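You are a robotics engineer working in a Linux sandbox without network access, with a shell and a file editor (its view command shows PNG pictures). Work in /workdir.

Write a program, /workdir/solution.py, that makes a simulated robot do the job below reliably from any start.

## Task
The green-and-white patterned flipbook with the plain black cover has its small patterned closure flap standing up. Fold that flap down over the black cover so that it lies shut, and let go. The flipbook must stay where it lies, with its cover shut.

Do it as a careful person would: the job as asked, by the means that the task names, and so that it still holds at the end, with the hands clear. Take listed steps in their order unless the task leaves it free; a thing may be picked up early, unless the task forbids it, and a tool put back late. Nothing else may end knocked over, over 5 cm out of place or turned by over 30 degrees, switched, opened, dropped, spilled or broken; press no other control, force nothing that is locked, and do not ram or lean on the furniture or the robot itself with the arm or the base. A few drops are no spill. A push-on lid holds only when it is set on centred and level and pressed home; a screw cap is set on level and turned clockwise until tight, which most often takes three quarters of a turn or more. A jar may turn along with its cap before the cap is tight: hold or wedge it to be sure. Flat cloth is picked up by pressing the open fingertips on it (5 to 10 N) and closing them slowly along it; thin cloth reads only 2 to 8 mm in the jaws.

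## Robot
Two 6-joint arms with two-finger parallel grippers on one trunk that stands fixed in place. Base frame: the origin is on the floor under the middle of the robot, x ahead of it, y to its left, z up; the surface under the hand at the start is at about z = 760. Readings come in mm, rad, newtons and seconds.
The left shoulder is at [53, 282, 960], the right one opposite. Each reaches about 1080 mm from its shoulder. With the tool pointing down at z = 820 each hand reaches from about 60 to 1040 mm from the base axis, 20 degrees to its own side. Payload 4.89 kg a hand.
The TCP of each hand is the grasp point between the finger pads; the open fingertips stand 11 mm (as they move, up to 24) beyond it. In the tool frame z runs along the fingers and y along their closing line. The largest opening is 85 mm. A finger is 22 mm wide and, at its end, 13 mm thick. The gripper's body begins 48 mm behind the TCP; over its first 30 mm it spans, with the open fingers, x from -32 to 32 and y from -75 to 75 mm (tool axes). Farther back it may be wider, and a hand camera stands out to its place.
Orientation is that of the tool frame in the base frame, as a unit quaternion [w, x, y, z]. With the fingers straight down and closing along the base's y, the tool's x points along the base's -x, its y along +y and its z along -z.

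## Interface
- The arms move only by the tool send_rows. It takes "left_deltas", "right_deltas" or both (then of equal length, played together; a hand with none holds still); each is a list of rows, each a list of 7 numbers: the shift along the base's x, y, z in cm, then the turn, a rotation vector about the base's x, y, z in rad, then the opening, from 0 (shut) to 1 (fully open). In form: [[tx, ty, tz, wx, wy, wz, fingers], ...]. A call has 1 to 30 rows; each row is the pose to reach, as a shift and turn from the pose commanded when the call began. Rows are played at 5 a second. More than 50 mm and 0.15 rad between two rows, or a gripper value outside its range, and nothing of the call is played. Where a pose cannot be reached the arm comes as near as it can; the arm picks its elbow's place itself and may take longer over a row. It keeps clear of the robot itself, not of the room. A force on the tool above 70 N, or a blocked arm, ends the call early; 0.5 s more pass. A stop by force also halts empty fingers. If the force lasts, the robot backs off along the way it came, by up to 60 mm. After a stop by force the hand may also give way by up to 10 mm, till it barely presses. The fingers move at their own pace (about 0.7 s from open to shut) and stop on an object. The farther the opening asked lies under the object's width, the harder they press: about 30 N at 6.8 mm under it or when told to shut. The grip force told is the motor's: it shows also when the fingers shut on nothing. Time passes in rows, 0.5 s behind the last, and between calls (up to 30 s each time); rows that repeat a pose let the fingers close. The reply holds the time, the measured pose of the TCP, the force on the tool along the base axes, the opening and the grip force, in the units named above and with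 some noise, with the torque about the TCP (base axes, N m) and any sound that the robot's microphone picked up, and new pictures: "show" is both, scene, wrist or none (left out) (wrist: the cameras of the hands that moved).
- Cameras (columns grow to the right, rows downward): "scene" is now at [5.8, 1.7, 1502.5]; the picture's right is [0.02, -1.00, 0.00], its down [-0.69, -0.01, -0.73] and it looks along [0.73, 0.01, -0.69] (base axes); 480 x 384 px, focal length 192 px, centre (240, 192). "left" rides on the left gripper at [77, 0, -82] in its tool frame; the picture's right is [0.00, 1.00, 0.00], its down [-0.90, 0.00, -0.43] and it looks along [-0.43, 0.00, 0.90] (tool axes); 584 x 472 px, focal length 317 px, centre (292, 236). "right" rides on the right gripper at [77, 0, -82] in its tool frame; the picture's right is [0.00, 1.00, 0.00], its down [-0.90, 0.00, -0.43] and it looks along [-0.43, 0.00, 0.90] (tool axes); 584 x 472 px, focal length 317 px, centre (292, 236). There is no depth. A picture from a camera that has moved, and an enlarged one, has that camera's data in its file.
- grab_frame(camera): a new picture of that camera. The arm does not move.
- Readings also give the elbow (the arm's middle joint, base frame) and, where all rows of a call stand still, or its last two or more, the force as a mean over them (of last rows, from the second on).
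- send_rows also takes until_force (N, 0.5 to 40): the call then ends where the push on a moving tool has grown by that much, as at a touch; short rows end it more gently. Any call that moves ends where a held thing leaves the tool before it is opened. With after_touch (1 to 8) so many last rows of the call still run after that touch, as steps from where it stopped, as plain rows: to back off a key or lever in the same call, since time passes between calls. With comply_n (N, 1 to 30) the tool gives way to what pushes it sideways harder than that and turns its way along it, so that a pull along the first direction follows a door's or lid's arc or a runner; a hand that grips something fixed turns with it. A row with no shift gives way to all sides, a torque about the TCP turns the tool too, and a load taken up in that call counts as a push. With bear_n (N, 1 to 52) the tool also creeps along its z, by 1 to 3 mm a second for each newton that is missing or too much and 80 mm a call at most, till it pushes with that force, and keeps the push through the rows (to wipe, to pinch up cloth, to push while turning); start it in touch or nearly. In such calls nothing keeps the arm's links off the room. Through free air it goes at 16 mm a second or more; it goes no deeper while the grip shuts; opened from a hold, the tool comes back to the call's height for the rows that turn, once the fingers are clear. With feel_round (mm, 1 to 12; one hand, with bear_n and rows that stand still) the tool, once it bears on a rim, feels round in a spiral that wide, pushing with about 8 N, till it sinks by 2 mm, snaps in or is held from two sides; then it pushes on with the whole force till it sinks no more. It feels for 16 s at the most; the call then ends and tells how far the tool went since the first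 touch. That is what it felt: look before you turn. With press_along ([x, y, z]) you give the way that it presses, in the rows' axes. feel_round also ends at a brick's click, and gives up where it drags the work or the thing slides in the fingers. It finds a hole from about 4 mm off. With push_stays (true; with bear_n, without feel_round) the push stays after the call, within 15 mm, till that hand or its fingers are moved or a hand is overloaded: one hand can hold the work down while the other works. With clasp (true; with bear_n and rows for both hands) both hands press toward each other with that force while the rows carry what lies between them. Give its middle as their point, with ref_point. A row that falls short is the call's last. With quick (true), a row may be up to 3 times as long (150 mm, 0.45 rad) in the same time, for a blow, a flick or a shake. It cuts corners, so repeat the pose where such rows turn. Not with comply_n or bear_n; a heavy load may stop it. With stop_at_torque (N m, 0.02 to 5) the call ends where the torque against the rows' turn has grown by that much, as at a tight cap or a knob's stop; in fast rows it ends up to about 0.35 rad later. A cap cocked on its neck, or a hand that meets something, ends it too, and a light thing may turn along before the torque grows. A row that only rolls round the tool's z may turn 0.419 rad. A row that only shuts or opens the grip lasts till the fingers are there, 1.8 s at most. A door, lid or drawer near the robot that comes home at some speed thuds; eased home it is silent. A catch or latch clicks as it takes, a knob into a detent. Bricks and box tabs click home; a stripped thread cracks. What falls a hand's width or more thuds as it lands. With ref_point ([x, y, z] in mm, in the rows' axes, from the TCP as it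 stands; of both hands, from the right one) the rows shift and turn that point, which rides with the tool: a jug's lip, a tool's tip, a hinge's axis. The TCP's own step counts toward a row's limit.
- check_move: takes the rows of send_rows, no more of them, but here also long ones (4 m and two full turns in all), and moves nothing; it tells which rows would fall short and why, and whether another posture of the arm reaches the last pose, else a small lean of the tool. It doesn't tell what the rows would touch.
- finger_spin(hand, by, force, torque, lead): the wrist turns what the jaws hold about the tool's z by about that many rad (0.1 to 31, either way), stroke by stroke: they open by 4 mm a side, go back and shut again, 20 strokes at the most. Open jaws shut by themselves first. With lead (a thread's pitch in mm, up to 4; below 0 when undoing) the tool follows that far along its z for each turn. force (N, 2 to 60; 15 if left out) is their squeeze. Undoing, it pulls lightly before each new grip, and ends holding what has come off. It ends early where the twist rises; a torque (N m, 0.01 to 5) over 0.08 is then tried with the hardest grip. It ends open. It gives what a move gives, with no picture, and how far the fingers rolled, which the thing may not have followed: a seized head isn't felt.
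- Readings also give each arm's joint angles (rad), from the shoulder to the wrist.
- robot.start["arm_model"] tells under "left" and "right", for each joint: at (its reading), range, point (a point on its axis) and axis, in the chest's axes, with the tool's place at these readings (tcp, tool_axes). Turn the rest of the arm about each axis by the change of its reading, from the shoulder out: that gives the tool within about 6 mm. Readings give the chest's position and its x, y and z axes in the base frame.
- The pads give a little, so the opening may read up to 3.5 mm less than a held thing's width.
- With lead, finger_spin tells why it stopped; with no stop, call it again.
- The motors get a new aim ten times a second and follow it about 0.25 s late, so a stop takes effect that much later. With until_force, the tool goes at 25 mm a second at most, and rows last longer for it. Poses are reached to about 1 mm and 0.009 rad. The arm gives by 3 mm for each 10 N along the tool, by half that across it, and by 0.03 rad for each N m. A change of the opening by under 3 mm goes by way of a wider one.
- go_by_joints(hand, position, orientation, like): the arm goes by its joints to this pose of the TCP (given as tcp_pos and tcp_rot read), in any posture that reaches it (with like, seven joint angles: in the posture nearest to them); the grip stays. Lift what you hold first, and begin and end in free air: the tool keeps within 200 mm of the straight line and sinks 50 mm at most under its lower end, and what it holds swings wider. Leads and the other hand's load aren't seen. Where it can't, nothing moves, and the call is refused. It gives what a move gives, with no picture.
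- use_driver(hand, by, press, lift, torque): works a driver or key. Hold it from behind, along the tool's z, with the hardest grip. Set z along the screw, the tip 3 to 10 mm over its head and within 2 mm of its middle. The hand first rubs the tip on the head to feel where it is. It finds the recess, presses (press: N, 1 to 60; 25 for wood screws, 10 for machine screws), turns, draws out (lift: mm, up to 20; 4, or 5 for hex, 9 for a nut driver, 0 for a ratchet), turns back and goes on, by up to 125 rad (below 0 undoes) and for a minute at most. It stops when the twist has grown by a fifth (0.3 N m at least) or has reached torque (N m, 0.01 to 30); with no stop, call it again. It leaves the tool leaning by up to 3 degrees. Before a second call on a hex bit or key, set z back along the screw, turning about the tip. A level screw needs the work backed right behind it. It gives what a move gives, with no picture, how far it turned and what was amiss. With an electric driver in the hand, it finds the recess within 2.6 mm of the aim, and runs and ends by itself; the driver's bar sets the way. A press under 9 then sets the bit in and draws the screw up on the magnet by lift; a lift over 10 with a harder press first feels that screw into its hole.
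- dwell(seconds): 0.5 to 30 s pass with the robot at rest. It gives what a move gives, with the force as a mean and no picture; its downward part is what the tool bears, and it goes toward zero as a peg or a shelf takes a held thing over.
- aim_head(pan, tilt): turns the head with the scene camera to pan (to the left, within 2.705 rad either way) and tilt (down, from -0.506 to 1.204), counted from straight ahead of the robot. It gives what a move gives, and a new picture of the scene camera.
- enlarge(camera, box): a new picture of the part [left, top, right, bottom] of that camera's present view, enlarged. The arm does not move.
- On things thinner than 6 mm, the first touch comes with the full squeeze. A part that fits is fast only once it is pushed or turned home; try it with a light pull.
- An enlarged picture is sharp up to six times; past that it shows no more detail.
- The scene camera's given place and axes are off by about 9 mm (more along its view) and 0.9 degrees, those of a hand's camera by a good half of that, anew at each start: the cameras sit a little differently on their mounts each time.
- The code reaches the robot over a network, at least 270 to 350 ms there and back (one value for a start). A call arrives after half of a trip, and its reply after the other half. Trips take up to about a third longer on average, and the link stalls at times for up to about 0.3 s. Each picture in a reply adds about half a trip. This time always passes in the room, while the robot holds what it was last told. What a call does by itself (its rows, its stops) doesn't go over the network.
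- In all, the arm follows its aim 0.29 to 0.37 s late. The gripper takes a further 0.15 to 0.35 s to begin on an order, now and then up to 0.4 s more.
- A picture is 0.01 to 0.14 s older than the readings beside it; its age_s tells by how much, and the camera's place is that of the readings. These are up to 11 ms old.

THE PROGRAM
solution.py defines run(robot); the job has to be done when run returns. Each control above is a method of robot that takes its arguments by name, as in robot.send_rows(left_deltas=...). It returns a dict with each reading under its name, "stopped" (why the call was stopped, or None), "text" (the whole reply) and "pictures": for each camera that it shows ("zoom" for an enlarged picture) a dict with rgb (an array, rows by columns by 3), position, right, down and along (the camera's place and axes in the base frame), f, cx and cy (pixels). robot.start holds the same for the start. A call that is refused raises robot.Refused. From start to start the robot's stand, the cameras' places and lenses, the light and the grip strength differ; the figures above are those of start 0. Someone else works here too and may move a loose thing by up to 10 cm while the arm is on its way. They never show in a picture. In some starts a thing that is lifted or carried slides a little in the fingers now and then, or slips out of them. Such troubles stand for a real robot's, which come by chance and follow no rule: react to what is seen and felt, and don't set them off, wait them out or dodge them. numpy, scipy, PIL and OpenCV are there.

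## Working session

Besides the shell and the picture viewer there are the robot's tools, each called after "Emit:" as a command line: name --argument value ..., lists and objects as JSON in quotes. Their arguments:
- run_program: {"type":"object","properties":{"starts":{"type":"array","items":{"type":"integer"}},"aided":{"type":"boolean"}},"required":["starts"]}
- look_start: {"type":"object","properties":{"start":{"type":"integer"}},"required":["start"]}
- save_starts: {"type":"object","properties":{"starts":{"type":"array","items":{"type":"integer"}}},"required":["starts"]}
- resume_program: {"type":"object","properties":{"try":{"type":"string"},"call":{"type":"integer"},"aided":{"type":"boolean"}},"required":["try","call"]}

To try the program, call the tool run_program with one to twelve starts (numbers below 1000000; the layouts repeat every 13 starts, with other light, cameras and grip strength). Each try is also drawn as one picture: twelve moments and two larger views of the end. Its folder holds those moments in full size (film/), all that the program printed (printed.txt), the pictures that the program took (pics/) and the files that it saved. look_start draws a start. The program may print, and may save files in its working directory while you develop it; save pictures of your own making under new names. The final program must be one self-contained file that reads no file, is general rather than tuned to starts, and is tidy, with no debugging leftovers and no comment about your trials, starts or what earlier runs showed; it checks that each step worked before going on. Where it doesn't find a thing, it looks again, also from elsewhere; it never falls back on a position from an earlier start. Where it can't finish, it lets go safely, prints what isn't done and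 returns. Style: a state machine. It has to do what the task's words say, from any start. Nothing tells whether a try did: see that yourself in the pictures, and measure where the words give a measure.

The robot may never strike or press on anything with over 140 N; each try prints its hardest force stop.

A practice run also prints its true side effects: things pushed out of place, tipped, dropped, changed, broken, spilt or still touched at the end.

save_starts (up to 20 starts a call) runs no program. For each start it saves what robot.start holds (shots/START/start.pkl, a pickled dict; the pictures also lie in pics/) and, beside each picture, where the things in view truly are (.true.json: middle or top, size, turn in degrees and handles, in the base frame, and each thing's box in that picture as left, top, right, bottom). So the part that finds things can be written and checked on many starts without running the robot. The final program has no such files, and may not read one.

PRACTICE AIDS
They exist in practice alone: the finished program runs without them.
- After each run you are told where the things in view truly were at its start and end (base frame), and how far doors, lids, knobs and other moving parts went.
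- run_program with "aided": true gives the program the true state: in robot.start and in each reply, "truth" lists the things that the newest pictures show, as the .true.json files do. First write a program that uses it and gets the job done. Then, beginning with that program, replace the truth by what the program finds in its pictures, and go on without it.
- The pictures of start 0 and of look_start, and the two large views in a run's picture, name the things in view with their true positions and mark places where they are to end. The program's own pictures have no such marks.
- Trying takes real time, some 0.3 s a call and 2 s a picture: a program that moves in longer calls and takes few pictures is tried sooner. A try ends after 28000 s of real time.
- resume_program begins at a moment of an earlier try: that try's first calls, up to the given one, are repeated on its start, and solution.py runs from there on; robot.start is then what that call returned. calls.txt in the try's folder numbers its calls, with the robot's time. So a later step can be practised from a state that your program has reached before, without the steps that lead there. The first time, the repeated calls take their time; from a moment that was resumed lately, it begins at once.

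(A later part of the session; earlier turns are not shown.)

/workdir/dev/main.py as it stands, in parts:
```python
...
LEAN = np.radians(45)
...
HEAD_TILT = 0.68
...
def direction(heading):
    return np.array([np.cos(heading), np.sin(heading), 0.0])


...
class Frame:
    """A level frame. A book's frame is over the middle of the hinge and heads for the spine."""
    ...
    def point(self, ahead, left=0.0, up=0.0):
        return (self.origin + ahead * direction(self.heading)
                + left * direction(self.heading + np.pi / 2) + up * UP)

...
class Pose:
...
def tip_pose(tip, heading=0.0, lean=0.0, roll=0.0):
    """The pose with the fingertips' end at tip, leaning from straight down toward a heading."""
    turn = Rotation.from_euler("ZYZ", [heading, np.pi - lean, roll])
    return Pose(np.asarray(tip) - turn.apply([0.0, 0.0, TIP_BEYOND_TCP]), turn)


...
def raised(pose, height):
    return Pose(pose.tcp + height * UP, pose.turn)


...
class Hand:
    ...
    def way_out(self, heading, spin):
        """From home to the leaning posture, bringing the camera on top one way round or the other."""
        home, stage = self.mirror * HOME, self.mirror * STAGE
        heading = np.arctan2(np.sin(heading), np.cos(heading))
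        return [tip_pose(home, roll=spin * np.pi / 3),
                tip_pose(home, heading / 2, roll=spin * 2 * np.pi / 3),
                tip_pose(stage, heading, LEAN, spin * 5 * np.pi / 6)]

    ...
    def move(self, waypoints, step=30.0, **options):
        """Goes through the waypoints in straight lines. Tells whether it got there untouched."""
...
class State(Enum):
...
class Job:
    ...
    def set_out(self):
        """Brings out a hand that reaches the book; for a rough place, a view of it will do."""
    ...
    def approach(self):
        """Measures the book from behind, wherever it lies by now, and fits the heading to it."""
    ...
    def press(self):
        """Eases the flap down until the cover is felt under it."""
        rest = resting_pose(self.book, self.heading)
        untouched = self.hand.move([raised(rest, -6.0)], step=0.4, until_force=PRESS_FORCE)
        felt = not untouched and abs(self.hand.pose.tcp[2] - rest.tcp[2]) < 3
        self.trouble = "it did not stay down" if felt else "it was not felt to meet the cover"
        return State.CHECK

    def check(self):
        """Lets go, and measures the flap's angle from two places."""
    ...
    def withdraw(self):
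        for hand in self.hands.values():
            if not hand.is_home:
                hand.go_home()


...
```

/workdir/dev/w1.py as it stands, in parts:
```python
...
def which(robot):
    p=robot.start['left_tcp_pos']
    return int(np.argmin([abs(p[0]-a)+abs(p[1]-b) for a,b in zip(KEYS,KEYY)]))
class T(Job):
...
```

Emit:
run_program --starts '[0]' --aided true

```text
start 0: the program ran to its end; ended at 83 s after 206 calls; force stops 0; side effects: none; picture: runs/011_start0/film.png
truly, at the start (base frame, mm): closure flap middle [966.0, -52.0, 776.0], turned to 85.0 degrees (shut 0.0, open 178.0); backing card middle [765.0, -325.0, 760.0], turned -84.0 degrees; white yarn middle [807.0, -287.0, 762.0]; card scrap middle [745.0, 365.0, 760.0], turned -76.0 degrees; black card strip middle [773.0, 225.0, 760.0]; paste pot lid middle [925.0, -350.0, 807.0], turned -90.0 degrees; patterned paper strip middle [799.0, 148.0, 761.0]; mailing envelope middle [775.0, -565.0, 760.0], turned -93.0 degrees; paste pot middle [925.0, -350.0, 785.0], turned -90.0 degrees; punch pliers middle [872.0, -155.0, 771.0], turned -69.0 degrees; felt dauber middle [920.0, -430.0, 795.0], turned -90.0 degrees; red envelope flap middle [809.0, -567.0, 764.0], turned to 7.0 degrees (shut 0.0, open 175.0); punch pliers handle middle [852.0, -120.0, 771.0], turned to -0.0 degrees (shut 0.0, open 19.0); gift tag middle [745.0, 520.0, 760.0], turned 8.0 degrees; white chenille tie middle [915.0, 227.0, 763.0]; corner rounder lever middle [926.0, 395.0, 809.0], turned to -0.0 degrees (shut 0.0, open 16.0)
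truly, at the end (base frame, mm): closure flap middle [966.0, -52.0, 776.0], turned to 85.0 degrees (shut 0.0, open 178.0); card scrap middle [745.0, 365.0, 760.0], turned -76.0 degrees; backing card middle [765.0, -325.0, 760.0], turned -84.0 degrees; black card strip middle [773.0, 225.0, 760.0]; gift tag middle [745.0, 520.0, 760.0], turned 8.0 degrees; white yarn middle [807.0, -287.0, 762.0]; gift tag middle [740.0, 600.0, 760.0], turned -5.0 degrees; mailing envelope middle [775.0, -565.0, 760.0], turned -93.0 degrees; patterned paper strip middle [799.0, 148.0, 761.0]; red envelope flap middle [809.0, -567.0, 764.0], turned to 7.0 degrees (shut 0.0, open 175.0); paste pot lid middle [925.0, -350.0, 807.0], turned -90.0 degrees; corner rounder lever middle [926.0, 395.0, 809.0], turned to -0.0 degrees (shut 0.0, open 16.0); punch pliers middle [872.0, -155.0, 771.0], turned -69.0 degrees; paste pot middle [925.0, -350.0, 785.0], turned -90.0 degrees; felt dauber middle [920.0, -430.0, 795.0], turned -90.0 degrees; corner rounder middle [910.0, 395.0, 783.0], turned -90.0 degrees
truly, parts that move: closure flap turns from 0 (shut) to 178 (open) degrees: 85 at the start, 85 to 85 on the way, 85 at the end; red envelope flap turns from 0 (shut) to 175 (open) degrees: 7 at the start, 7 to 7 on the way, 7 at the end; punch pliers handle turns from 0 (shut) to 19 (open) degrees: -0 at the start, -0 to -0 on the way, -0 at the end; corner rounder lever turns from 0 (shut) to 16 (open) degrees: -0 at the start, -0 to -0 on the way, -0 at the end
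LEAN 45
-150 ['867:r0', '967:r0', '1000:r0', '1030:r0', '1067:r0']
-50 ['867:r0', '967:r0', '1000:r0', '1030:r0', '1067:--']
50 ['867:r0', '967:r0', '1000:r0', '1030:l-20', '1067:--']
100 ['867:l0', '967:r0', '1000:l0', '1030:l-20', '1067:l-40']
LEAN 55
-150 ['867:r0', '967:r0', '1000:r0', '1030:r0', '1067:r0']
-50 ['867:r0', '967:r0', '1000:r0', '1030:r0', '1067:--']
50 ['867:r0', '967:r0', '1000:r0', '1030:l-20', '1067:--']
100 ['867:l0', '967:r0', '1000:l0', '1030:l-20', '1067:l-20']
LEAN 65
-150 ['867:r0', '967:r0', '1000:r0', '1030:r0', '1067:r0']
-50 ['867:r0', '967:r0', '1000:r0', '1030:r0', '1067:--']
50 ['867:r0', '967:r0', '1000:r0', '1030:l-20', '1067:--']
100 ['867:l0', '967:l0', '1000:l0', '1030:l-20', '1067:l-40']
```

```bash
cd /workdir && cat > dev/w3.py <<'E'

DRAGS={0:(-85,50,0),1:(0,100,20),2:(-70,-30,-25),4:(60,-75,0)}
def run(robot):
    dx,dy,dh=DRAGS[which(robot)]
    j=T(robot,{})
    first=j.survey
    def survey():
        j.survey=first
        st=first(); rough=j.book
        j.set_out(); j.approach(); j.approach()
        b=j.book; h=j.hand
        def pose(fr,up):
            p=tip_pose(fr.point(56.0,up=0),b.heading if up is None else fr.heading,LEAN,np.pi)
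            edge=p.tcp+p.turn.apply([-11,0,24]); return Pose(p.tcp+(fr.point(54.0,up=up)-edge),p.turn)
        h.move([pose(b,60)]); h.move([pose(b,5)],step=10); h.move([pose(b,-6)],step=0.4,until_force=5)
        up=h.pose.tcp[2]-pose(b,0).tcp[2]-0.5
        c=b.point(34)+[dx,dy,0]; hd=b.heading+np.radians(dh)
        g=Frame(c-34*direction(hd),hd)
        h.move([pose(g,up)],step=2.0); h.move([raised(h.pose,70)],step=8)
        r=robot.grab_frame(camera='right'); j.withdraw()
        r=robot.aim_head(pan=0,tilt=HEAD_TILT)
        print('dragged',[(t['name'],t.get('now'),t.get('pivot'),t.get('axis')) for t in r['truth'] if t['name']=='closure flap'])
        j.trace.append('DRAG'); j.book,j.far_sighting=rough,None
        return st
    j.survey=survey
    j.run(); print(' '.join(j.trace))
E
cat dev/main.py dev/w1.py dev/w3.py > solution.py
```

```text
(no output)
```

Emit:
run_program --starts '[0,1,2,4]' --aided true

```text
start 0: the program ran to its end; ended at 116 s after 55 calls; force stops 0; side effects: flipbook was pushed out of place; picture: runs/012_start0/film.png
truly, at the start (base frame, mm): closure flap middle [966.0, -52.0, 776.0], turned to 85.0 degrees (shut 0.0, open 178.0); backing card middle [765.0, -325.0, 760.0], turned -84.0 degrees; white yarn middle [807.0, -287.0, 762.0]; card scrap middle [745.0, 365.0, 760.0], turned -76.0 degrees; black card strip middle [773.0, 225.0, 760.0]; paste pot lid middle [925.0, -350.0, 807.0], turned -90.0 degrees; patterned paper strip middle [799.0, 148.0, 761.0]; mailing envelope middle [775.0, -565.0, 760.0], turned -93.0 degrees; paste pot middle [925.0, -350.0, 785.0], turned -90.0 degrees; punch pliers middle [872.0, -155.0, 771.0], turned -69.0 degrees; felt dauber middle [920.0, -430.0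, 795.0], turned -90.0 degrees; red envelope flap middle [809.0, -567.0, 764.0], turned to 7.0 degrees (shut 0.0, open 175.0); punch pliers handle middle [852.0, -120.0, 771.0], turned to -0.0 degrees (shut 0.0, open 19.0); gift tag middle [745.0, 520.0, 760.0], turned 8.0 degrees; white chenille tie middle [915.0, 227.0, 763.0]; corner rounder lever middle [926.0, 395.0, 809.0], turned to -0.0 degrees (shut 0.0, open 16.0)
truly, at the end (base frame, mm): closure flap middle [894.0, 4.0, 764.0], turned to -0.0 degrees (shut 0.0, open 178.0); card scrap middle [745.0, 365.0, 760.0], turned -76.0 degrees; backing card middle [765.0, -325.0, 760.0], turned -84.0 degrees; black card strip middle [773.0, 225.0, 760.0]; gift tag middle [745.0, 520.0, 760.0], turned 8.0 degrees; white yarn middle [807.0, -287.0, 762.0]; gift tag middle [740.0, 600.0, 760.0], turned -5.0 degrees; mailing envelope middle [775.0, -565.0, 760.0], turned -93.0 degrees; patterned paper strip middle [799.0, 148.0, 761.0]; red envelope flap middle [809.0, -567.0, 764.0], turned to 7.0 degrees (shut 0.0, open 175.0); paste pot lid middle [925.0, -350.0, 807.0], turned -90.0 degrees; corner rounder lever middle [926.0, 395.0, 809.0], turned to -0.0 degrees (shut 0.0, open 16.0); punch pliers middle [872.0, -155.0, 771.0], turned -69.0 degrees; paste pot middle [925.0, -350.0, 785.0], turned -90.0 degrees; felt dauber middle [920.0, -430.0, 795.0], turned -90.0 degrees; corner rounder middle [910.0, 395.0, 783.0], turned -90.0 degrees
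truly, parts that move: closure flap turns from 0 (shut) to 178 (open) degrees: 85 at the start, -0 to 85 on the way, -0 at the end; red envelope flap turns from 0 (shut) to 175 (open) degrees: 7 at the start, 7 to 7 on the way, 7 at the end; punch pliers handle turns from 0 (shut) to 19 (open) degrees: -0 at the start, -0 to -0 on the way, -0 at the end; corner rounder lever turns from 0 (shut) to 16 (open) degrees: -0 at the start, -0 to -0 on the way, -0 at the end; black flipbook cover turns from 0 (shut) to 178 (open) degrees: -0 at the start, -0 to -0 on the way, -0 at the end; finished flipbook flap turns from -8 (shut) to 150 (open) degrees: -0 at the start, -0 to -0 on the way, -0 at the end; blue envelope flap turns from 0 (shut) to 175 (open) degrees: 150 at the start, 150 to 150 on the way, 150 at the end; finished flipbook cover turns from 0 (shut) to 160 (open) degrees: -0 at the start, -0 to -0 on the way, -0 at the end
dragged [('closure flap', 85.0, [881.0, -2.0, 762.0], [0.44, -0.9, 0.0])]
The flap is at 1 degrees; the book has moved 1 mm.
Done: the flap lies shut on the black cover.
survey set_out[r0] approach[r0] approach[r0] DRAG set_out[r0] approach[r0] approach[r0] aim fold press(it did not stay down) check

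start 1: the program ran to its end; ended at 109 s after 53 calls; force stops 0; side effects: none; picture: runs/012_start1/film.png
truly, at the start (base frame, mm): closure flap middle [916.0, -2.0, 776.0], turned to 85.0 degrees (shut 0.0, open 178.0); backing card middle [715.0, -275.0, 760.0], turned -84.0 degrees; white yarn middle [757.0, -237.0, 762.0]; card scrap middle [695.0, 415.0, 760.0], turned -76.0 degrees; paste pot lid middle [875.0, -300.0, 807.0], turned -90.0 degrees; black card strip middle [723.0, 275.0, 760.0]; paste pot middle [875.0, -300.0, 785.0], turned -90.0 degrees; felt dauber middle [870.0, -380.0, 795.0], turned -90.0 degrees; patterned paper strip middle [749.0, 198.0, 761.0]; punch pliers middle [822.0, -105.0, 771.0], turned -69.0 degrees; corner rounder lever middle [876.0, 445.0, 809.0], turned to -0.0 degrees (shut 0.0, open 16.0); punch pliers handle middle [802.0, -70.0, 771.0], turned to -0.0 degrees (shut 0.0, open 19.0); mailing envelope middle [725.0, -515.0, 760.0], turned -93.0 degrees; red envelope flap middle [759.0, -517.0, 764.0], turned to 7.0 degrees (shut 0.0, open 175.0); gift tag middle [695.0, 570.0, 760.0], turned 8.0 degrees; white chenille tie middle [865.0, 277.0, 763.0]
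truly, at the end (base frame, mm): closure flap middle [931.0, 45.0, 764.0], turned to -0.0 degrees (shut 0.0, open 178.0); card scrap middle [695.0, 415.0, 760.0], turned -76.0 degrees; backing card middle [715.0, -275.0, 760.0], turned -84.0 degrees; black card strip middle [723.0, 275.0, 760.0]; white yarn middle [757.0, -237.0, 762.0]; mailing envelope middle [725.0, -515.0, 760.0], turned -93.0 degrees; patterned paper strip middle [749.0, 198.0, 761.0]; gift tag middle [695.0, 570.0, 760.0], turned 8.0 degrees; red envelope flap middle [759.0, -517.0, 764.0], turned to 7.0 degrees (shut 0.0, open 175.0); paste pot lid middle [875.0, -300.0, 807.0], turned -90.0 degrees; felt dauber middle [870.0, -380.0, 795.0], turned -90.0 degrees; corner rounder lever middle [876.0, 445.0, 809.0], turned to -0.0 degrees (shut 0.0, open 16.0); paste pot middle [875.0, -300.0, 785.0], turned -90.0 degrees; white chenille tie middle [865.0, 277.0, 763.0]; gift tag middle [690.0, 650.0, 760.0], turned -5.0 degrees; corner rounder middle [860.0, 445.0, 783.0], turned -90.0 degrees
truly, parts that move: closure flap turns from 0 (shut) to 178 (open) degrees: 85 at the start, -0 to 85 on the way, -0 at the end; corner rounder lever turns from 0 (shut) to 16 (open) degrees: -0 at the start, -0 to -0 on the way, -0 at the end; punch pliers handle turns from 0 (shut) to 19 (open) degrees: -0 at the start, -0 to -0 on the way, -0 at the end; red envelope flap turns from 0 (shut) to 175 (open) degrees: 7 at the start, 7 to 7 on the way, 7 at the end; black flipbook cover turns from 0 (shut) to 178 (open) degrees: -0 at the start, -0 to -0 on the way, -0 at the end; finished flipbook flap turns from -8 (shut) to 150 (open) degrees: -0 at the start, -0 to -0 on the way, -0 at the end; blue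 envelope flap turns from 0 (shut) to 175 (open) degrees: 150 at the start, 150 to 150 on the way, 150 at the end; green envelope flap turns from 0 (shut) to 175 (open) degrees: -0 at the start, -0 to -0 on the way, -0 at the end
dragged [('closure flap', 85.0, [918.0, 38.0, 762.0], [0.52, -0.85, 0.0])]
The flap is at 2 degrees; the book has moved 1 mm.
Done: the flap lies shut on the black cover.
survey set_out[r0] approach[r0] approach[r0] DRAG set_out[r0] approach[r0] approach[r0] aim fold press(it did not stay down) check

start 2: the program ran to its end; ended at 105 s after 53 calls; force stops 0; side effects: none; picture: runs/012_start2/film.png
truly, at the start (base frame, mm): closure flap middle [966.0, -2.0, 776.0], turned to 85.0 degrees (shut 0.0, open 178.0); backing card middle [765.0, -275.0, 760.0], turned -84.0 degrees; white yarn middle [807.0, -237.0, 762.0]; paste pot lid middle [925.0, -300.0, 807.0], turned -90.0 degrees; paste pot middle [925.0, -300.0, 785.0], turned -90.0 degrees; punch pliers middle [872.0, -105.0, 771.0], turned -69.0 degrees; felt dauber middle [920.0, -380.0, 795.0], turned -90.0 degrees; punch pliers handle middle [852.0, -70.0, 771.0], turned to -0.0 degrees (shut 0.0, open 19.0); black card strip middle [773.0, 275.0, 760.0]; mailing envelope middle [775.0, -515.0, 760.0], turned -93.0 degrees; red envelope flap middle [809.0, -517.0, 764.0], turned to 7.0 degrees (shut 0.0, open 175.0); patterned paper strip middle [799.0, 198.0, 761.0]; card scrap middle [745.0, 415.0, 760.0], turned -76.0 degrees; bead dish middle [1035.0, -370.0, 778.0], turned -90.0 degrees; white chenille tie middle [915.0, 277.0, 763.0]; sponge middle [935.0, -580.0, 776.0]
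truly, at the end (base frame, mm): closure flap middle [963.0, -4.0, 764.0], turned to -0.0 degrees (shut 0.0, open 178.0); card scrap middle [745.0, 415.0, 760.0], turned -76.0 degrees; backing card middle [765.0, -275.0, 760.0], turned -84.0 degrees; black card strip middle [773.0, 275.0, 760.0]; white yarn middle [807.0, -237.0, 762.0]; mailing envelope middle [775.0, -515.0, 760.0], turned -93.0 degrees; patterned paper strip middle [799.0, 198.0, 761.0]; gift tag middle [745.0, 570.0, 760.0], turned 8.0 degrees; red envelope flap middle [809.0, -517.0, 764.0], turned to 7.0 degrees (shut 0.0, open 175.0); gift tag middle [740.0, 650.0, 760.0], turned -5.0 degrees; paste pot lid middle [925.0, -300.0, 807.0], turned -90.0 degrees; felt dauber middle [920.0, -380.0, 795.0], turned -90.0 degrees; corner rounder lever middle [926.0, 445.0, 809.0], turned to -0.0 degrees (shut 0.0, open 16.0); journal card middle [855.0, 560.0, 760.0], turned -94.0 degrees; paste pot middle [925.0, -300.0, 785.0], turned -90.0 degrees; white chenille tie middle [915.0, 277.0, 763.0]
truly, parts that move: closure flap turns from 0 (shut) to 178 (open) degrees: 85 at the start, -0 to 85 on the way, -0 at the end; punch pliers handle turns from 0 (shut) to 19 (open) degrees: -0 at the start, -0 to -0 on the way, -0 at the end; red envelope flap turns from 0 (shut) to 175 (open) degrees: 7 at the start, 7 to 7 on the way, 7 at the end; finished flipbook cover turns from 0 (shut) to 160 (open) degrees: -0 at the start, -0 to -0 on the way, -0 at the end; finished flipbook flap turns from -8 (shut) to 150 (open) degrees: -0 at the start, -0 to -0 on the way, -0 at the end; corner rounder lever turns from 0 (shut) to 16 (open) degrees: -0 at the start, -0 to -0 on the way, -0 at the end; black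 flipbook cover turns from 0 (shut) to 178 (open) degrees: -0 at the start, -0 to -0 on the way, -0 at the end; blue envelope flap turns from 0 (shut) to 175 (open) degrees: 150 at the start, 150 to 150 on the way, 150 at the end
dragged [('closure flap', 85.0, [950.0, -10.0, 762.0], [0.4, -0.92, 0.0])]
The flap is at 0 degrees; the book has moved 1 mm.
Done: the flap lies shut on the black cover.
survey set_out[r0] approach[r0] approach[r0] DRAG set_out[r0] approach[r0] approach[r0] aim fold press(it did not stay down) check

start 4: the program ran to its end; ended at 112 s after 55 calls; force stops 0; side effects: flipbook was pushed out of place; picture: runs/012_start4/film.png
truly, at the start (base frame, mm): closure flap middle [916.0, -2.0, 776.0], turned to 85.0 degrees (shut 0.0, open 178.0); backing card middle [715.0, -275.0, 760.0], turned -84.0 degrees; white yarn middle [757.0, -237.0, 762.0]; black card strip middle [723.0, 275.0, 760.0]; patterned paper strip middle [749.0, 198.0, 761.0]; paste pot lid middle [875.0, -300.0, 807.0], turned -90.0 degrees; mailing envelope middle [725.0, -515.0, 760.0], turned -93.0 degrees; card scrap middle [695.0, 415.0, 760.0], turned -76.0 degrees; red envelope flap middle [759.0, -517.0, 764.0], turned to 7.0 degrees (shut 0.0, open 175.0); paste pot middle [875.0, -300.0, 785.0], turned -90.0 degrees; felt dauber middle [870.0, -380.0, 795.0], turned -90.0 degrees; punch pliers middle [822.0, -105.0, 771.0], turned -69.0 degrees; punch pliers handle middle [802.0, -69.0, 771.0], turned to -0.0 degrees (shut 0.0, open 19.0); white chenille tie middle [865.0, 277.0, 763.0]
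truly, at the end (base frame, mm): closure flap middle [989.0, -71.0, 764.0], turned to -0.0 degrees (shut 0.0, open 178.0); card scrap middle [695.0, 415.0, 760.0], turned -76.0 degrees; backing card middle [715.0, -275.0, 760.0], turned -84.0 degrees; black card strip middle [723.0, 275.0, 760.0]; white yarn middle [757.0, -237.0, 762.0]; mailing envelope middle [725.0, -515.0, 760.0], turned -93.0 degrees; patterned paper strip middle [749.0, 198.0, 761.0]; gift tag middle [695.0, 570.0, 760.0], turned 8.0 degrees; red envelope flap middle [759.0, -517.0, 764.0], turned to 7.0 degrees (shut 0.0, open 175.0); paste pot lid middle [875.0, -300.0, 807.0], turned -90.0 degrees; felt dauber middle [870.0, -380.0, 795.0], turned -90.0 degrees; corner rounder lever middle [876.0, 445.0, 809.0], turned to -0.0 degrees (shut 0.0, open 16.0); paste pot middle [875.0, -300.0, 785.0], turned -90.0 degrees; white chenille tie middle [865.0, 277.0, 763.0]; gift tag middle [690.0, 650.0, 760.0], turned -5.0 degrees; corner rounder middle [860.0, 445.0, 783.0], turned -90.0 degrees
truly, parts that move: closure flap turns from 0 (shut) to 178 (open) degrees: 85 at the start, -0 to 85 on the way, -0 at the end; red envelope flap turns from 0 (shut) to 175 (open) degrees: 7 at the start, 7 to 7 on the way, 7 at the end; punch pliers handle turns from 0 (shut) to 19 (open) degrees: -0 at the start, -0 to -0 on the way, -0 at the end; corner rounder lever turns from 0 (shut) to 16 (open) degrees: -0 at the start, -0 to -0 on the way, -0 at the end; black flipbook cover turns from 0 (shut) to 178 (open) degrees: -0 at the start, -0 to -0 on the way, -0 at the end; blue envelope flap turns from 0 (shut) to 175 (open) degrees: 150 at the start, 150 to 150 on the way, 150 at the end
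dragged [('closure flap', 85.0, [975.0, -76.0, 762.0], [0.44, -0.9, 0.0])]
The flap is at 0 degrees; the book has moved 1 mm.
Done: the flap lies shut on the black cover.
survey set_out[r0] approach[r0] approach[r0] DRAG set_out[r0] approach[r0] approach[r0] aim fold press(it did not stay down) check
```

```bash
cd /workdir && awk 'length>100{print FILENAME": "FNR": "length}' dev/main.py; python3 -m pyflakes dev/main.py 2>&1 | head; grep -n "open(\|pickle\|truth\|start [0-9]" dev/main.py
```

```text
dev/main.py: 333: 102
python3.13: No module named pyflakes
```

```bash
cd /workdir && python3 - <<'E'
p='dev/main.py'; s=open(p).read()
s=s.replace('"""From home to the leaning posture, bringing the camera on top one way round or the other."""','"""From home to the leaning posture; spin is the way round that brings the camera on top."""')
old='''        felt = not untouched and abs(self.hand.pose.tcp[2] - rest.tcp[2]) < 3
        self.trouble = "it did not stay down" if felt else "it was not felt to meet the cover"
        return State.CHECK
'''
new='''        felt = not untouched and abs(self.hand.pose.tcp[2] - rest.tcp[2]) < 3
        self.trouble = ("it was pressed down but not seen to lie flat" if felt
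                        else "it was not felt to meet the cover")
        return State.CHECK
'''
assert old in s
s=s.replace(old,new)
open(p,'w').write(s)
E
awk 'length>100{print FILENAME": "FNR": "length}' dev/main.py; cp dev/main.py solution.py; python3 -c "import ast;ast.parse(open('solution.py').read())"; md5sum solution.py
```

```text
96b18b9e13f0a8b5dbdd1597e1c2f72a  solution.py
```

Emit:
run_program --starts '[101,202,303,404,505,606,707,808,909,1010,54321,777777]'

```text
start 101: the program ran to its end; ended at 55 s after 27 calls; force stops 0; side effects: none; picture: runs/013_start101/film.png
truly, at the start (base frame, mm): closure flap middle [916.0, -2.0, 776.0], turned to 85.0 degrees (shut 0.0, open 178.0); black card strip middle [723.0, 275.0, 760.0]; card scrap middle [695.0, 415.0, 760.0], turned -76.0 degrees; patterned paper strip middle [749.0, 198.0, 761.0]; corner rounder lever middle [876.0, 445.0, 809.0], turned to -0.0 degrees (shut 0.0, open 16.0); white chenille tie middle [865.0, 277.0, 763.0]; white chenille tie middle [891.0, 265.0, 777.0]; corner rounder middle [860.0, 445.0, 783.0], turned -90.0 degrees; finished flipbook cover middle [901.0, 256.0, 772.0], turned to -0.0 degrees (shut 0.0, open 160.0); finished flipbook middle [903.0, 245.0, 768.0], turned -90.0 degrees; finished flipbook flap middle [911.0, 228.0, 770.0], turned to -0.0 degrees (shut -8.0, open 150.0); backing card middle [715.0, -275.0, 760.0], turned -84.0 degrees; white chenille tie middle [940.0, 232.0, 771.0]; gift tag middle [695.0, 570.0, 760.0], turned 8.0 degrees; journal card middle [805.0, 560.0, 760.0], turned -94.0 degrees; white yarn middle [757.0, -237.0, 762.0]
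truly, at the end (base frame, mm): closure flap middle [930.0, 4.0, 764.0], turned to -0.0 degrees (shut 0.0, open 178.0); card scrap middle [695.0, 415.0, 760.0], turned -76.0 degrees; backing card middle [715.0, -275.0, 760.0], turned -84.0 degrees; black card strip middle [723.0, 275.0, 760.0]; white yarn middle [757.0, -237.0, 762.0]; mailing envelope middle [725.0, -515.0, 760.0], turned -93.0 degrees; patterned paper strip middle [749.0, 198.0, 761.0]; gift tag middle [695.0, 570.0, 760.0], turned 8.0 degrees; red envelope flap middle [759.0, -517.0, 764.0], turned to 7.0 degrees (shut 0.0, open 175.0); paste pot lid middle [875.0, -300.0, 807.0], turned -90.0 degrees; felt dauber middle [870.0, -380.0, 795.0], turned -90.0 degrees; corner rounder lever middle [876.0, 445.0, 809.0], turned to -0.0 degrees (shut 0.0, open 16.0); paste pot middle [875.0, -300.0, 785.0], turned -90.0 degrees; white chenille tie middle [865.0, 277.0, 763.0]; gift tag middle [690.0, 650.0, 760.0], turned -5.0 degrees; journal card middle [805.0, 560.0, 760.0], turned -94.0 degrees
truly, parts that move: closure flap turns from 0 (shut) to 178 (open) degrees: 85 at the start, -0 to 85 on the way, -0 at the end; corner rounder lever turns from 0 (shut) to 16 (open) degrees: -0 at the start, -0 to -0 on the way, -0 at the end; finished flipbook cover turns from 0 (shut) to 160 (open) degrees: -0 at the start, -0 to -0 on the way, -0 at the end; finished flipbook flap turns from -8 (shut) to 150 (open) degrees: -0 at the start, -0 to -0 on the way, -0 at the end; red envelope flap turns from 0 (shut) to 175 (open) degrees: 7 at the start, 7 to 7 on the way, 7 at the end; punch pliers handle turns from 0 (shut) to 19 (open) degrees: -0 at the start, -0 to -0 on the way, -0 at the end; black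 flipbook cover turns from 0 (shut) to 178 (open) degrees: -0 at the start, -0 to -0 on the way, -0 at the end; blue envelope flap turns from 0 (shut) to 175 (open) degrees: 150 at the start, 150 to 150 on the way, 150 at the end
The flap is at 1 degrees; the book has moved 1 mm.
Done: the flap lies shut on the black cover.

start 202: the program ran to its end; ended at 53 s after 27 calls; force stops 0; side effects: none; picture: runs/013_start202/film.png
truly, at the start (base frame, mm): closure flap middle [916.0, -2.0, 776.0], turned to 85.0 degrees (shut 0.0, open 178.0); black card strip middle [723.0, 275.0, 760.0]; card scrap middle [695.0, 415.0, 760.0], turned -76.0 degrees; patterned paper strip middle [749.0, 198.0, 761.0]; backing card middle [715.0, -275.0, 760.0], turned -84.0 degrees; white yarn middle [757.0, -237.0, 762.0]; white chenille tie middle [865.0, 277.0, 763.0]; corner rounder lever middle [876.0, 445.0, 809.0], turned to -0.0 degrees (shut 0.0, open 16.0); gift tag middle [695.0, 570.0, 760.0], turned 8.0 degrees; white chenille tie middle [891.0, 265.0, 777.0]; corner rounder middle [860.0, 445.0, 783.0], turned -90.0 degrees; finished flipbook cover middle [901.0, 256.0, 772.0], turned to -0.0 degrees (shut 0.0, open 160.0); punch pliers middle [822.0, -105.0, 771.0], turned -69.0 degrees; finished flipbook middle [903.0, 245.0, 768.0], turned -90.0 degrees; paste pot lid middle [875.0, -300.0, 807.0], turned -90.0 degrees; punch pliers handle middle [802.0, -70.0, 771.0], turned to -0.0 degrees (shut 0.0, open 19.0)
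truly, at the end (base frame, mm): closure flap middle [929.0, 5.0, 764.0], turned to -0.0 degrees (shut 0.0, open 178.0); card scrap middle [695.0, 415.0, 760.0], turned -76.0 degrees; backing card middle [715.0, -275.0, 760.0], turned -84.0 degrees; black card strip middle [723.0, 275.0, 760.0]; white yarn middle [757.0, -237.0, 762.0]; mailing envelope middle [725.0, -515.0, 760.0], turned -93.0 degrees; patterned paper strip middle [749.0, 198.0, 761.0]; gift tag middle [695.0, 570.0, 760.0], turned 8.0 degrees; red envelope flap middle [759.0, -517.0, 764.0], turned to 7.0 degrees (shut 0.0, open 175.0); paste pot lid middle [875.0, -300.0, 807.0], turned -90.0 degrees; felt dauber middle [870.0, -380.0, 795.0], turned -90.0 degrees; corner rounder lever middle [876.0, 445.0, 809.0], turned to -0.0 degrees (shut 0.0, open 16.0); paste pot middle [875.0, -300.0, 785.0], turned -90.0 degrees; white chenille tie middle [865.0, 277.0, 763.0]; gift tag middle [690.0, 650.0, 760.0], turned -5.0 degrees; corner rounder middle [860.0, 445.0, 783.0], turned -90.0 degrees
truly, parts that move: closure flap turns from 0 (shut) to 178 (open) degrees: 85 at the start, -0 to 85 on the way, -0 at the end; corner rounder lever turns from 0 (shut) to 16 (open) degrees: -0 at the start, -0 to -0 on the way, -0 at the end; finished flipbook cover turns from 0 (shut) to 160 (open) degrees: -0 at the start, -0 to -0 on the way, -0 at the end; punch pliers handle turns from 0 (shut) to 19 (open) degrees: -0 at the start, -0 to -0 on the way, -0 at the end; red envelope flap turns from 0 (shut) to 175 (open) degrees: 7 at the start, 7 to 7 on the way, 7 at the end; black flipbook cover turns from 0 (shut) to 178 (open) degrees: -0 at the start, -0 to -0 on the way, -0 at the end; finished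 flipbook flap turns from -8 (shut) to 150 (open) degrees: -0 at the start, -0 to -0 on the way, -0 at the end; blue envelope flap turns from 0 (shut) to 175 (open) degrees: 150 at the start, 150 to 150 on the way, 150 at the end
The flap is at 1 degrees; the book has moved 0 mm.
Done: the flap lies shut on the black cover.

start 303: the program ran to its end; ended at 56 s after 30 calls; force stops 0; side effects: none; picture: runs/013_start303/film.png
truly, at the start (base frame, mm): closure flap middle [916.0, -2.0, 776.0], turned to 85.0 degrees (shut 0.0, open 178.0); black card strip middle [723.0, 275.0, 760.0]; patterned paper strip middle [749.0, 198.0, 761.0]; card scrap middle [695.0, 415.0, 760.0], turned -76.0 degrees; backing card middle [715.0, -275.0, 760.0], turned -84.0 degrees; white yarn middle [757.0, -237.0, 762.0]; white chenille tie middle [865.0, 277.0, 763.0]; white chenille tie middle [891.0, 265.0, 777.0]; finished flipbook cover middle [901.0, 256.0, 772.0], turned to -0.0 degrees (shut 0.0, open 160.0); finished flipbook middle [903.0, 245.0, 768.0], turned -90.0 degrees; finished flipbook flap middle [911.0, 228.0, 770.0], turned to -0.0 degrees (shut -8.0, open 150.0); corner rounder lever middle [876.0, 445.0, 809.0], turned to -0.0 degrees (shut 0.0, open 16.0); corner rounder middle [860.0, 445.0, 783.0], turned -90.0 degrees; mailing envelope middle [725.0, -515.0, 760.0], turned -93.0 degrees; white chenille tie middle [940.0, 232.0, 771.0]; paste pot lid middle [875.0, -300.0, 807.0], turned -90.0 degrees
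truly, at the end (base frame, mm): closure flap middle [929.0, 5.0, 764.0], turned to -0.0 degrees (shut 0.0, open 178.0); card scrap middle [695.0, 415.0, 760.0], turned -76.0 degrees; backing card middle [715.0, -275.0, 760.0], turned -84.0 degrees; black card strip middle [723.0, 275.0, 760.0]; white yarn middle [757.0, -237.0, 762.0]; mailing envelope middle [725.0, -515.0, 760.0], turned -93.0 degrees; patterned paper strip middle [749.0, 198.0, 761.0]; gift tag middle [695.0, 570.0, 760.0], turned 8.0 degrees; red envelope flap middle [759.0, -517.0, 764.0], turned to 7.0 degrees (shut 0.0, open 175.0); paste pot lid middle [875.0, -300.0, 807.0], turned -90.0 degrees; felt dauber middle [870.0, -380.0, 795.0], turned -90.0 degrees; corner rounder lever middle [876.0, 445.0, 809.0], turned to -0.0 degrees (shut 0.0, open 16.0); paste pot middle [875.0, -300.0, 785.0], turned -90.0 degrees; white chenille tie middle [865.0, 277.0, 763.0]; gift tag middle [690.0, 650.0, 760.0], turned -5.0 degrees; corner rounder middle [860.0, 445.0, 783.0], turned -90.0 degrees
truly, parts that move: closure flap turns from 0 (shut) to 178 (open) degrees: 85 at the start, -0 to 85 on the way, -0 at the end; finished flipbook cover turns from 0 (shut) to 160 (open) degrees: -0 at the start, -0 to -0 on the way, -0 at the end; finished flipbook flap turns from -8 (shut) to 150 (open) degrees: -0 at the start, -0 to -0 on the way, -0 at the end; corner rounder lever turns from 0 (shut) to 16 (open) degrees: -0 at the start, -0 to -0 on the way, -0 at the end; red envelope flap turns from 0 (shut) to 175 (open) degrees: 7 at the start, 7 to 7 on the way, 7 at the end; punch pliers handle turns from 0 (shut) to 19 (open) degrees: -0 at the start, -0 to -0 on the way, -0 at the end; black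 flipbook cover turns from 0 (shut) to 178 (open) degrees: -0 at the start, -0 to -0 on the way, -0 at the end; blue envelope flap turns from 0 (shut) to 175 (open) degrees: 150 at the start, 150 to 150 on the way, 150 at the end
The flap is at 0 degrees; the book has moved 1 mm.
Done: the flap lies shut on the black cover.

start 404: the program ran to its end; ended at 54 s after 27 calls; force stops 0; side effects: none; picture: runs/013_start404/film.png
truly, at the start (base frame, mm): closure flap middle [916.0, -2.0, 776.0], turned to 85.0 degrees (shut 0.0, open 178.0); backing card middle [715.0, -275.0, 760.0], turned -84.0 degrees; white yarn middle [757.0, -237.0, 762.0]; paste pot lid middle [875.0, -300.0, 807.0], turned -90.0 degrees; black card strip middle [723.0, 275.0, 760.0]; patterned paper strip middle [749.0, 198.0, 761.0]; paste pot middle [875.0, -300.0, 785.0], turned -90.0 degrees; felt dauber middle [870.0, -380.0, 795.0], turned -90.0 degrees; card scrap middle [695.0, 415.0, 760.0], turned -76.0 degrees; punch pliers middle [822.0, -105.0, 771.0], turned -69.0 degrees; mailing envelope middle [725.0, -515.0, 760.0], turned -93.0 degrees; red envelope flap middle [759.0, -517.0, 764.0], turned to 7.0 degrees (shut 0.0, open 175.0); white chenille tie middle [865.0, 277.0, 763.0]; white chenille tie middle [891.0, 265.0, 777.0]; finished flipbook cover middle [901.0, 256.0, 772.0], turned to -0.0 degrees (shut 0.0, open 160.0); punch pliers handle middle [802.0, -70.0, 771.0], turned to -0.0 degrees (shut 0.0, open 19.0)
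truly, at the end (base frame, mm): closure flap middle [930.0, 5.0, 764.0], turned to -0.0 degrees (shut 0.0, open 178.0); card scrap middle [695.0, 415.0, 760.0], turned -76.0 degrees; backing card middle [715.0, -275.0, 760.0], turned -84.0 degrees; black card strip middle [723.0, 275.0, 760.0]; white yarn middle [757.0, -237.0, 762.0]; mailing envelope middle [725.0, -515.0, 760.0], turned -93.0 degrees; patterned paper strip middle [749.0, 198.0, 761.0]; gift tag middle [695.0, 570.0, 760.0], turned 8.0 degrees; red envelope flap middle [759.0, -517.0, 764.0], turned to 7.0 degrees (shut 0.0, open 175.0); paste pot lid middle [875.0, -300.0, 807.0], turned -90.0 degrees; felt dauber middle [870.0, -380.0, 795.0], turned -90.0 degrees; corner rounder lever middle [876.0, 445.0, 809.0], turned to -0.0 degrees (shut 0.0, open 16.0); paste pot middle [875.0, -300.0, 785.0], turned -90.0 degrees; white chenille tie middle [865.0, 277.0, 763.0]; gift tag middle [690.0, 650.0, 760.0], turned -5.0 degrees; corner rounder middle [860.0, 445.0, 783.0], turned -90.0 degrees
truly, parts that move: closure flap turns from 0 (shut) to 178 (open) degrees: 85 at the start, -0 to 85 on the way, -0 at the end; red envelope flap turns from 0 (shut) to 175 (open) degrees: 7 at the start, 7 to 7 on the way, 7 at the end; finished flipbook cover turns from 0 (shut) to 160 (open) degrees: -0 at the start, -0 to -0 on the way, -0 at the end; punch pliers handle turns from 0 (shut) to 19 (open) degrees: -0 at the start, -0 to -0 on the way, -0 at the end; finished flipbook flap turns from -8 (shut) to 150 (open) degrees: -0 at the start, -0 to -0 on the way, -0 at the end; corner rounder lever turns from 0 (shut) to 16 (open) degrees: -0 at the start, -0 to -0 on the way, -0 at the end; black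 flipbook cover turns from 0 (shut) to 178 (open) degrees: -0 at the start, -0 to -0 on the way, -0 at the end; blue envelope flap turns from 0 (shut) to 175 (open) degrees: 150 at the start, 150 to 150 on the way, 150 at the end
The flap is at 0 degrees; the book has moved 1 mm.
Done: the flap lies shut on the black cover.

start 505: the program ran to its end; ended at 56 s after 27 calls; force stops 0; side effects: none; picture: runs/013_start505/film.png
truly, at the start (base frame, mm): closure flap middle [966.0, -2.0, 776.0], turned to 85.0 degrees (shut 0.0, open 178.0); backing card middle [765.0, -275.0, 760.0], turned -84.0 degrees; white yarn middle [807.0, -237.0, 762.0]; black card strip middle [773.0, 275.0, 760.0]; patterned paper strip middle [799.0, 198.0, 761.0]; paste pot lid middle [925.0, -300.0, 807.0], turned -90.0 degrees; mailing envelope middle [775.0, -515.0, 760.0], turned -93.0 degrees; felt dauber middle [920.0, -380.0, 795.0], turned -90.0 degrees; card scrap middle [745.0, 415.0, 760.0], turned -76.0 degrees; paste pot middle [925.0, -300.0, 785.0], turned -90.0 degrees; red envelope flap middle [809.0, -517.0, 764.0], turned to 7.0 degrees (shut 0.0, open 175.0); punch pliers middle [872.0, -105.0, 771.0], turned -69.0 degrees; white chenille tie middle [915.0, 277.0, 763.0]; punch pliers handle middle [852.0, -70.0, 771.0], turned to -0.0 degrees (shut 0.0, open 19.0); white chenille tie middle [941.0, 265.0, 777.0]; finished flipbook cover middle [951.0, 256.0, 772.0], turned to -0.0 degrees (shut 0.0, open 160.0)
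truly, at the end (base frame, mm): closure flap middle [979.0, 4.0, 764.0], turned to -0.0 degrees (shut 0.0, open 178.0); card scrap middle [745.0, 415.0, 760.0], turned -76.0 degrees; backing card middle [765.0, -275.0, 760.0], turned -84.0 degrees; black card strip middle [773.0, 275.0, 760.0]; white yarn middle [807.0, -237.0, 762.0]; mailing envelope middle [775.0, -515.0, 760.0], turned -93.0 degrees; patterned paper strip middle [799.0, 198.0, 761.0]; red envelope flap middle [809.0, -517.0, 764.0], turned to 7.0 degrees (shut 0.0, open 175.0); gift tag middle [740.0, 650.0, 760.0], turned -5.0 degrees; paste pot lid middle [925.0, -300.0, 807.0], turned -90.0 degrees; felt dauber middle [920.0, -380.0, 795.0], turned -90.0 degrees; corner rounder lever middle [926.0, 445.0, 809.0], turned to -0.0 degrees (shut 0.0, open 16.0); journal card middle [855.0, 560.0, 760.0], turned -94.0 degrees; paste pot middle [925.0, -300.0, 785.0], turned -90.0 degrees; white chenille tie middle [915.0, 277.0, 763.0]; corner rounder middle [910.0, 445.0, 783.0], turned -90.0 degrees
truly, parts that move: closure flap turns from 0 (shut) to 178 (open) degrees: 85 at the start, -0 to 85 on the way, -0 at the end; red envelope flap turns from 0 (shut) to 175 (open) degrees: 7 at the start, 7 to 7 on the way, 7 at the end; punch pliers handle turns from 0 (shut) to 19 (open) degrees: -0 at the start, -0 to -0 on the way, -0 at the end; finished flipbook cover turns from 0 (shut) to 160 (open) degrees: -0 at the start, -0 to -0 on the way, -0 at the end; finished flipbook flap turns from -8 (shut) to 150 (open) degrees: -0 at the start, -0 to -0 on the way, -0 at the end; corner rounder lever turns from 0 (shut) to 16 (open) degrees: -0 at the start, -0 to -0 on the way, -0 at the end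; black flipbook cover turns from 0 (shut) to 178 (open) degrees: -0 at the start, -0 to -0 on the way, -0 at the end; blue envelope flap turns from 0 (shut) to 175 (open) degrees: 150 at the start, 150 to 150 on the way, 150 at the end
The flap is at 1 degrees; the book has moved 1 mm.
Done: the flap lies shut on the black cover.

start 606: the program ran to its end; ended at 56 s after 27 calls; force stops 0; side effects: none; picture: runs/013_start606/film.png
truly, at the start (base frame, mm): closure flap middle [966.0, -2.0, 776.0], turned to 85.0 degrees (shut 0.0, open 178.0); black card strip middle [773.0, 275.0, 760.0]; patterned paper strip middle [799.0, 198.0, 761.0]; card scrap middle [745.0, 415.0, 760.0], turned -76.0 degrees; white chenille tie middle [915.0, 277.0, 763.0]; white chenille tie middle [941.0, 265.0, 777.0]; finished flipbook cover middle [951.0, 256.0, 772.0], turned to -0.0 degrees (shut 0.0, open 160.0); finished flipbook middle [953.0, 245.0, 768.0], turned -90.0 degrees; finished flipbook flap middle [961.0, 228.0, 770.0], turned to -0.0 degrees (shut -8.0, open 150.0); corner rounder lever middle [926.0, 445.0, 809.0], turned to -0.0 degrees (shut 0.0, open 16.0); corner rounder middle [910.0, 445.0, 783.0], turned -90.0 degrees; white chenille tie middle [990.0, 232.0, 771.0]; round greeting tag middle [987.0, 213.0, 764.0], turned -74.0 degrees; backing card middle [765.0, -275.0, 760.0], turned -84.0 degrees; white yarn middle [807.0, -237.0, 762.0]; gift tag middle [745.0, 570.0, 760.0], turned 8.0 degrees
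truly, at the end (base frame, mm): closure flap middle [980.0, 5.0, 764.0], turned to -0.0 degrees (shut 0.0, open 178.0); card scrap middle [745.0, 415.0, 760.0], turned -76.0 degrees; backing card middle [765.0, -275.0, 760.0], turned -84.0 degrees; black card strip middle [773.0, 275.0, 760.0]; white yarn middle [807.0, -237.0, 762.0]; mailing envelope middle [775.0, -515.0, 760.0], turned -93.0 degrees; patterned paper strip middle [799.0, 198.0, 761.0]; red envelope flap middle [809.0, -517.0, 764.0], turned to 7.0 degrees (shut 0.0, open 175.0); gift tag middle [740.0, 650.0, 760.0], turned -5.0 degrees; paste pot lid middle [925.0, -300.0, 807.0], turned -90.0 degrees; felt dauber middle [920.0, -380.0, 795.0], turned -90.0 degrees; corner rounder lever middle [926.0, 445.0, 809.0], turned to -0.0 degrees (shut 0.0, open 16.0); journal card middle [855.0, 560.0, 760.0], turned -94.0 degrees; paste pot middle [925.0, -300.0, 785.0], turned -90.0 degrees; white chenille tie middle [915.0, 277.0, 763.0]; corner rounder middle [910.0, 445.0, 783.0], turned -90.0 degrees
truly, parts that move: closure flap turns from 0 (shut) to 178 (open) degrees: 85 at the start, -0 to 85 on the way, -0 at the end; finished flipbook cover turns from 0 (shut) to 160 (open) degrees: -0 at the start, -0 to -0 on the way, -0 at the end; finished flipbook flap turns from -8 (shut) to 150 (open) degrees: -0 at the start, -0 to -0 on the way, -0 at the end; corner rounder lever turns from 0 (shut) to 16 (open) degrees: -0 at the start, -0 to -0 on the way, -0 at the end; red envelope flap turns from 0 (shut) to 175 (open) degrees: 7 at the start, 7 to 7 on the way, 7 at the end; punch pliers handle turns from 0 (shut) to 19 (open) degrees: -0 at the start, -0 to -0 on the way, -0 at the end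; black flipbook cover turns from 0 (shut) to 178 (open) degrees: -0 at the start, -0 to -0 on the way, -0 at the end; blue envelope flap turns from 0 (shut) to 175 (open) degrees: 150 at the start, 150 to 150 on the way, 150 at the end
The flap is at 0 degrees; the book has moved 1 mm.
Done: the flap lies shut on the black cover.

start 707: the program ran to its end; ended at 53 s after 27 calls; force stops 0; side effects: none; picture: runs/013_start707/film.png
truly, at the start (base frame, mm): closure flap middle [966.0, -2.0, 776.0], turned to 85.0 degrees (shut 0.0, open 178.0); backing card middle [765.0, -275.0, 760.0], turned -84.0 degrees; white yarn middle [807.0, -237.0, 762.0]; paste pot lid middle [925.0, -300.0, 807.0], turned -90.0 degrees; punch pliers middle [872.0, -105.0, 771.0], turned -69.0 degrees; paste pot middle [925.0, -300.0, 785.0], turned -90.0 degrees; felt dauber middle [920.0, -380.0, 795.0], turned -90.0 degrees; punch pliers handle middle [852.0, -70.0, 771.0], turned to -0.0 degrees (shut 0.0, open 19.0); black card strip middle [773.0, 275.0, 760.0]; patterned paper strip middle [799.0, 198.0, 761.0]; mailing envelope middle [775.0, -515.0, 760.0], turned -93.0 degrees; red envelope flap middle [809.0, -517.0, 764.0], turned to 7.0 degrees (shut 0.0, open 175.0); card scrap middle [745.0, 415.0, 760.0], turned -76.0 degrees; bead dish middle [1035.0, -370.0, 778.0], turned -90.0 degrees
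truly, at the end (base frame, mm): closure flap middle [980.0, 5.0, 764.0], turned to -0.0 degrees (shut 0.0, open 178.0); card scrap middle [745.0, 415.0, 760.0], turned -76.0 degrees; backing card middle [765.0, -275.0, 760.0], turned -84.0 degrees; black card strip middle [773.0, 275.0, 760.0]; white yarn middle [807.0, -237.0, 762.0]; mailing envelope middle [775.0, -515.0, 760.0], turned -93.0 degrees; patterned paper strip middle [799.0, 198.0, 761.0]; gift tag middle [745.0, 570.0, 760.0], turned 8.0 degrees; red envelope flap middle [809.0, -517.0, 764.0], turned to 7.0 degrees (shut 0.0, open 175.0); gift tag middle [740.0, 650.0, 760.0], turned -5.0 degrees; paste pot lid middle [925.0, -300.0, 807.0], turned -90.0 degrees; felt dauber middle [920.0, -380.0, 795.0], turned -90.0 degrees; corner rounder lever middle [926.0, 445.0, 809.0], turned to -0.0 degrees (shut 0.0, open 16.0); journal card middle [855.0, 560.0, 760.0], turned -94.0 degrees; paste pot middle [925.0, -300.0, 785.0], turned -90.0 degrees; white chenille tie middle [915.0, 277.0, 763.0]
truly, parts that move: closure flap turns from 0 (shut) to 178 (open) degrees: 85 at the start, -0 to 85 on the way, -0 at the end; punch pliers handle turns from 0 (shut) to 19 (open) degrees: -0 at the start, -0 to -0 on the way, -0 at the end; red envelope flap turns from 0 (shut) to 175 (open) degrees: 7 at the start, 7 to 7 on the way, 7 at the end; corner rounder lever turns from 0 (shut) to 16 (open) degrees: -0 at the start, -0 to -0 on the way, -0 at the end; black flipbook cover turns from 0 (shut) to 178 (open) degrees: -0 at the start, -0 to -0 on the way, -0 at the end; finished flipbook flap turns from -8 (shut) to 150 (open) degrees: -0 at the start, -0 to -0 on the way, -0 at the end; blue envelope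 flap turns from 0 (shut) to 175 (open) degrees: 150 at the start, 150 to 150 on the way, 150 at the end
The flap is at 0 degrees; the book has moved 1 mm.
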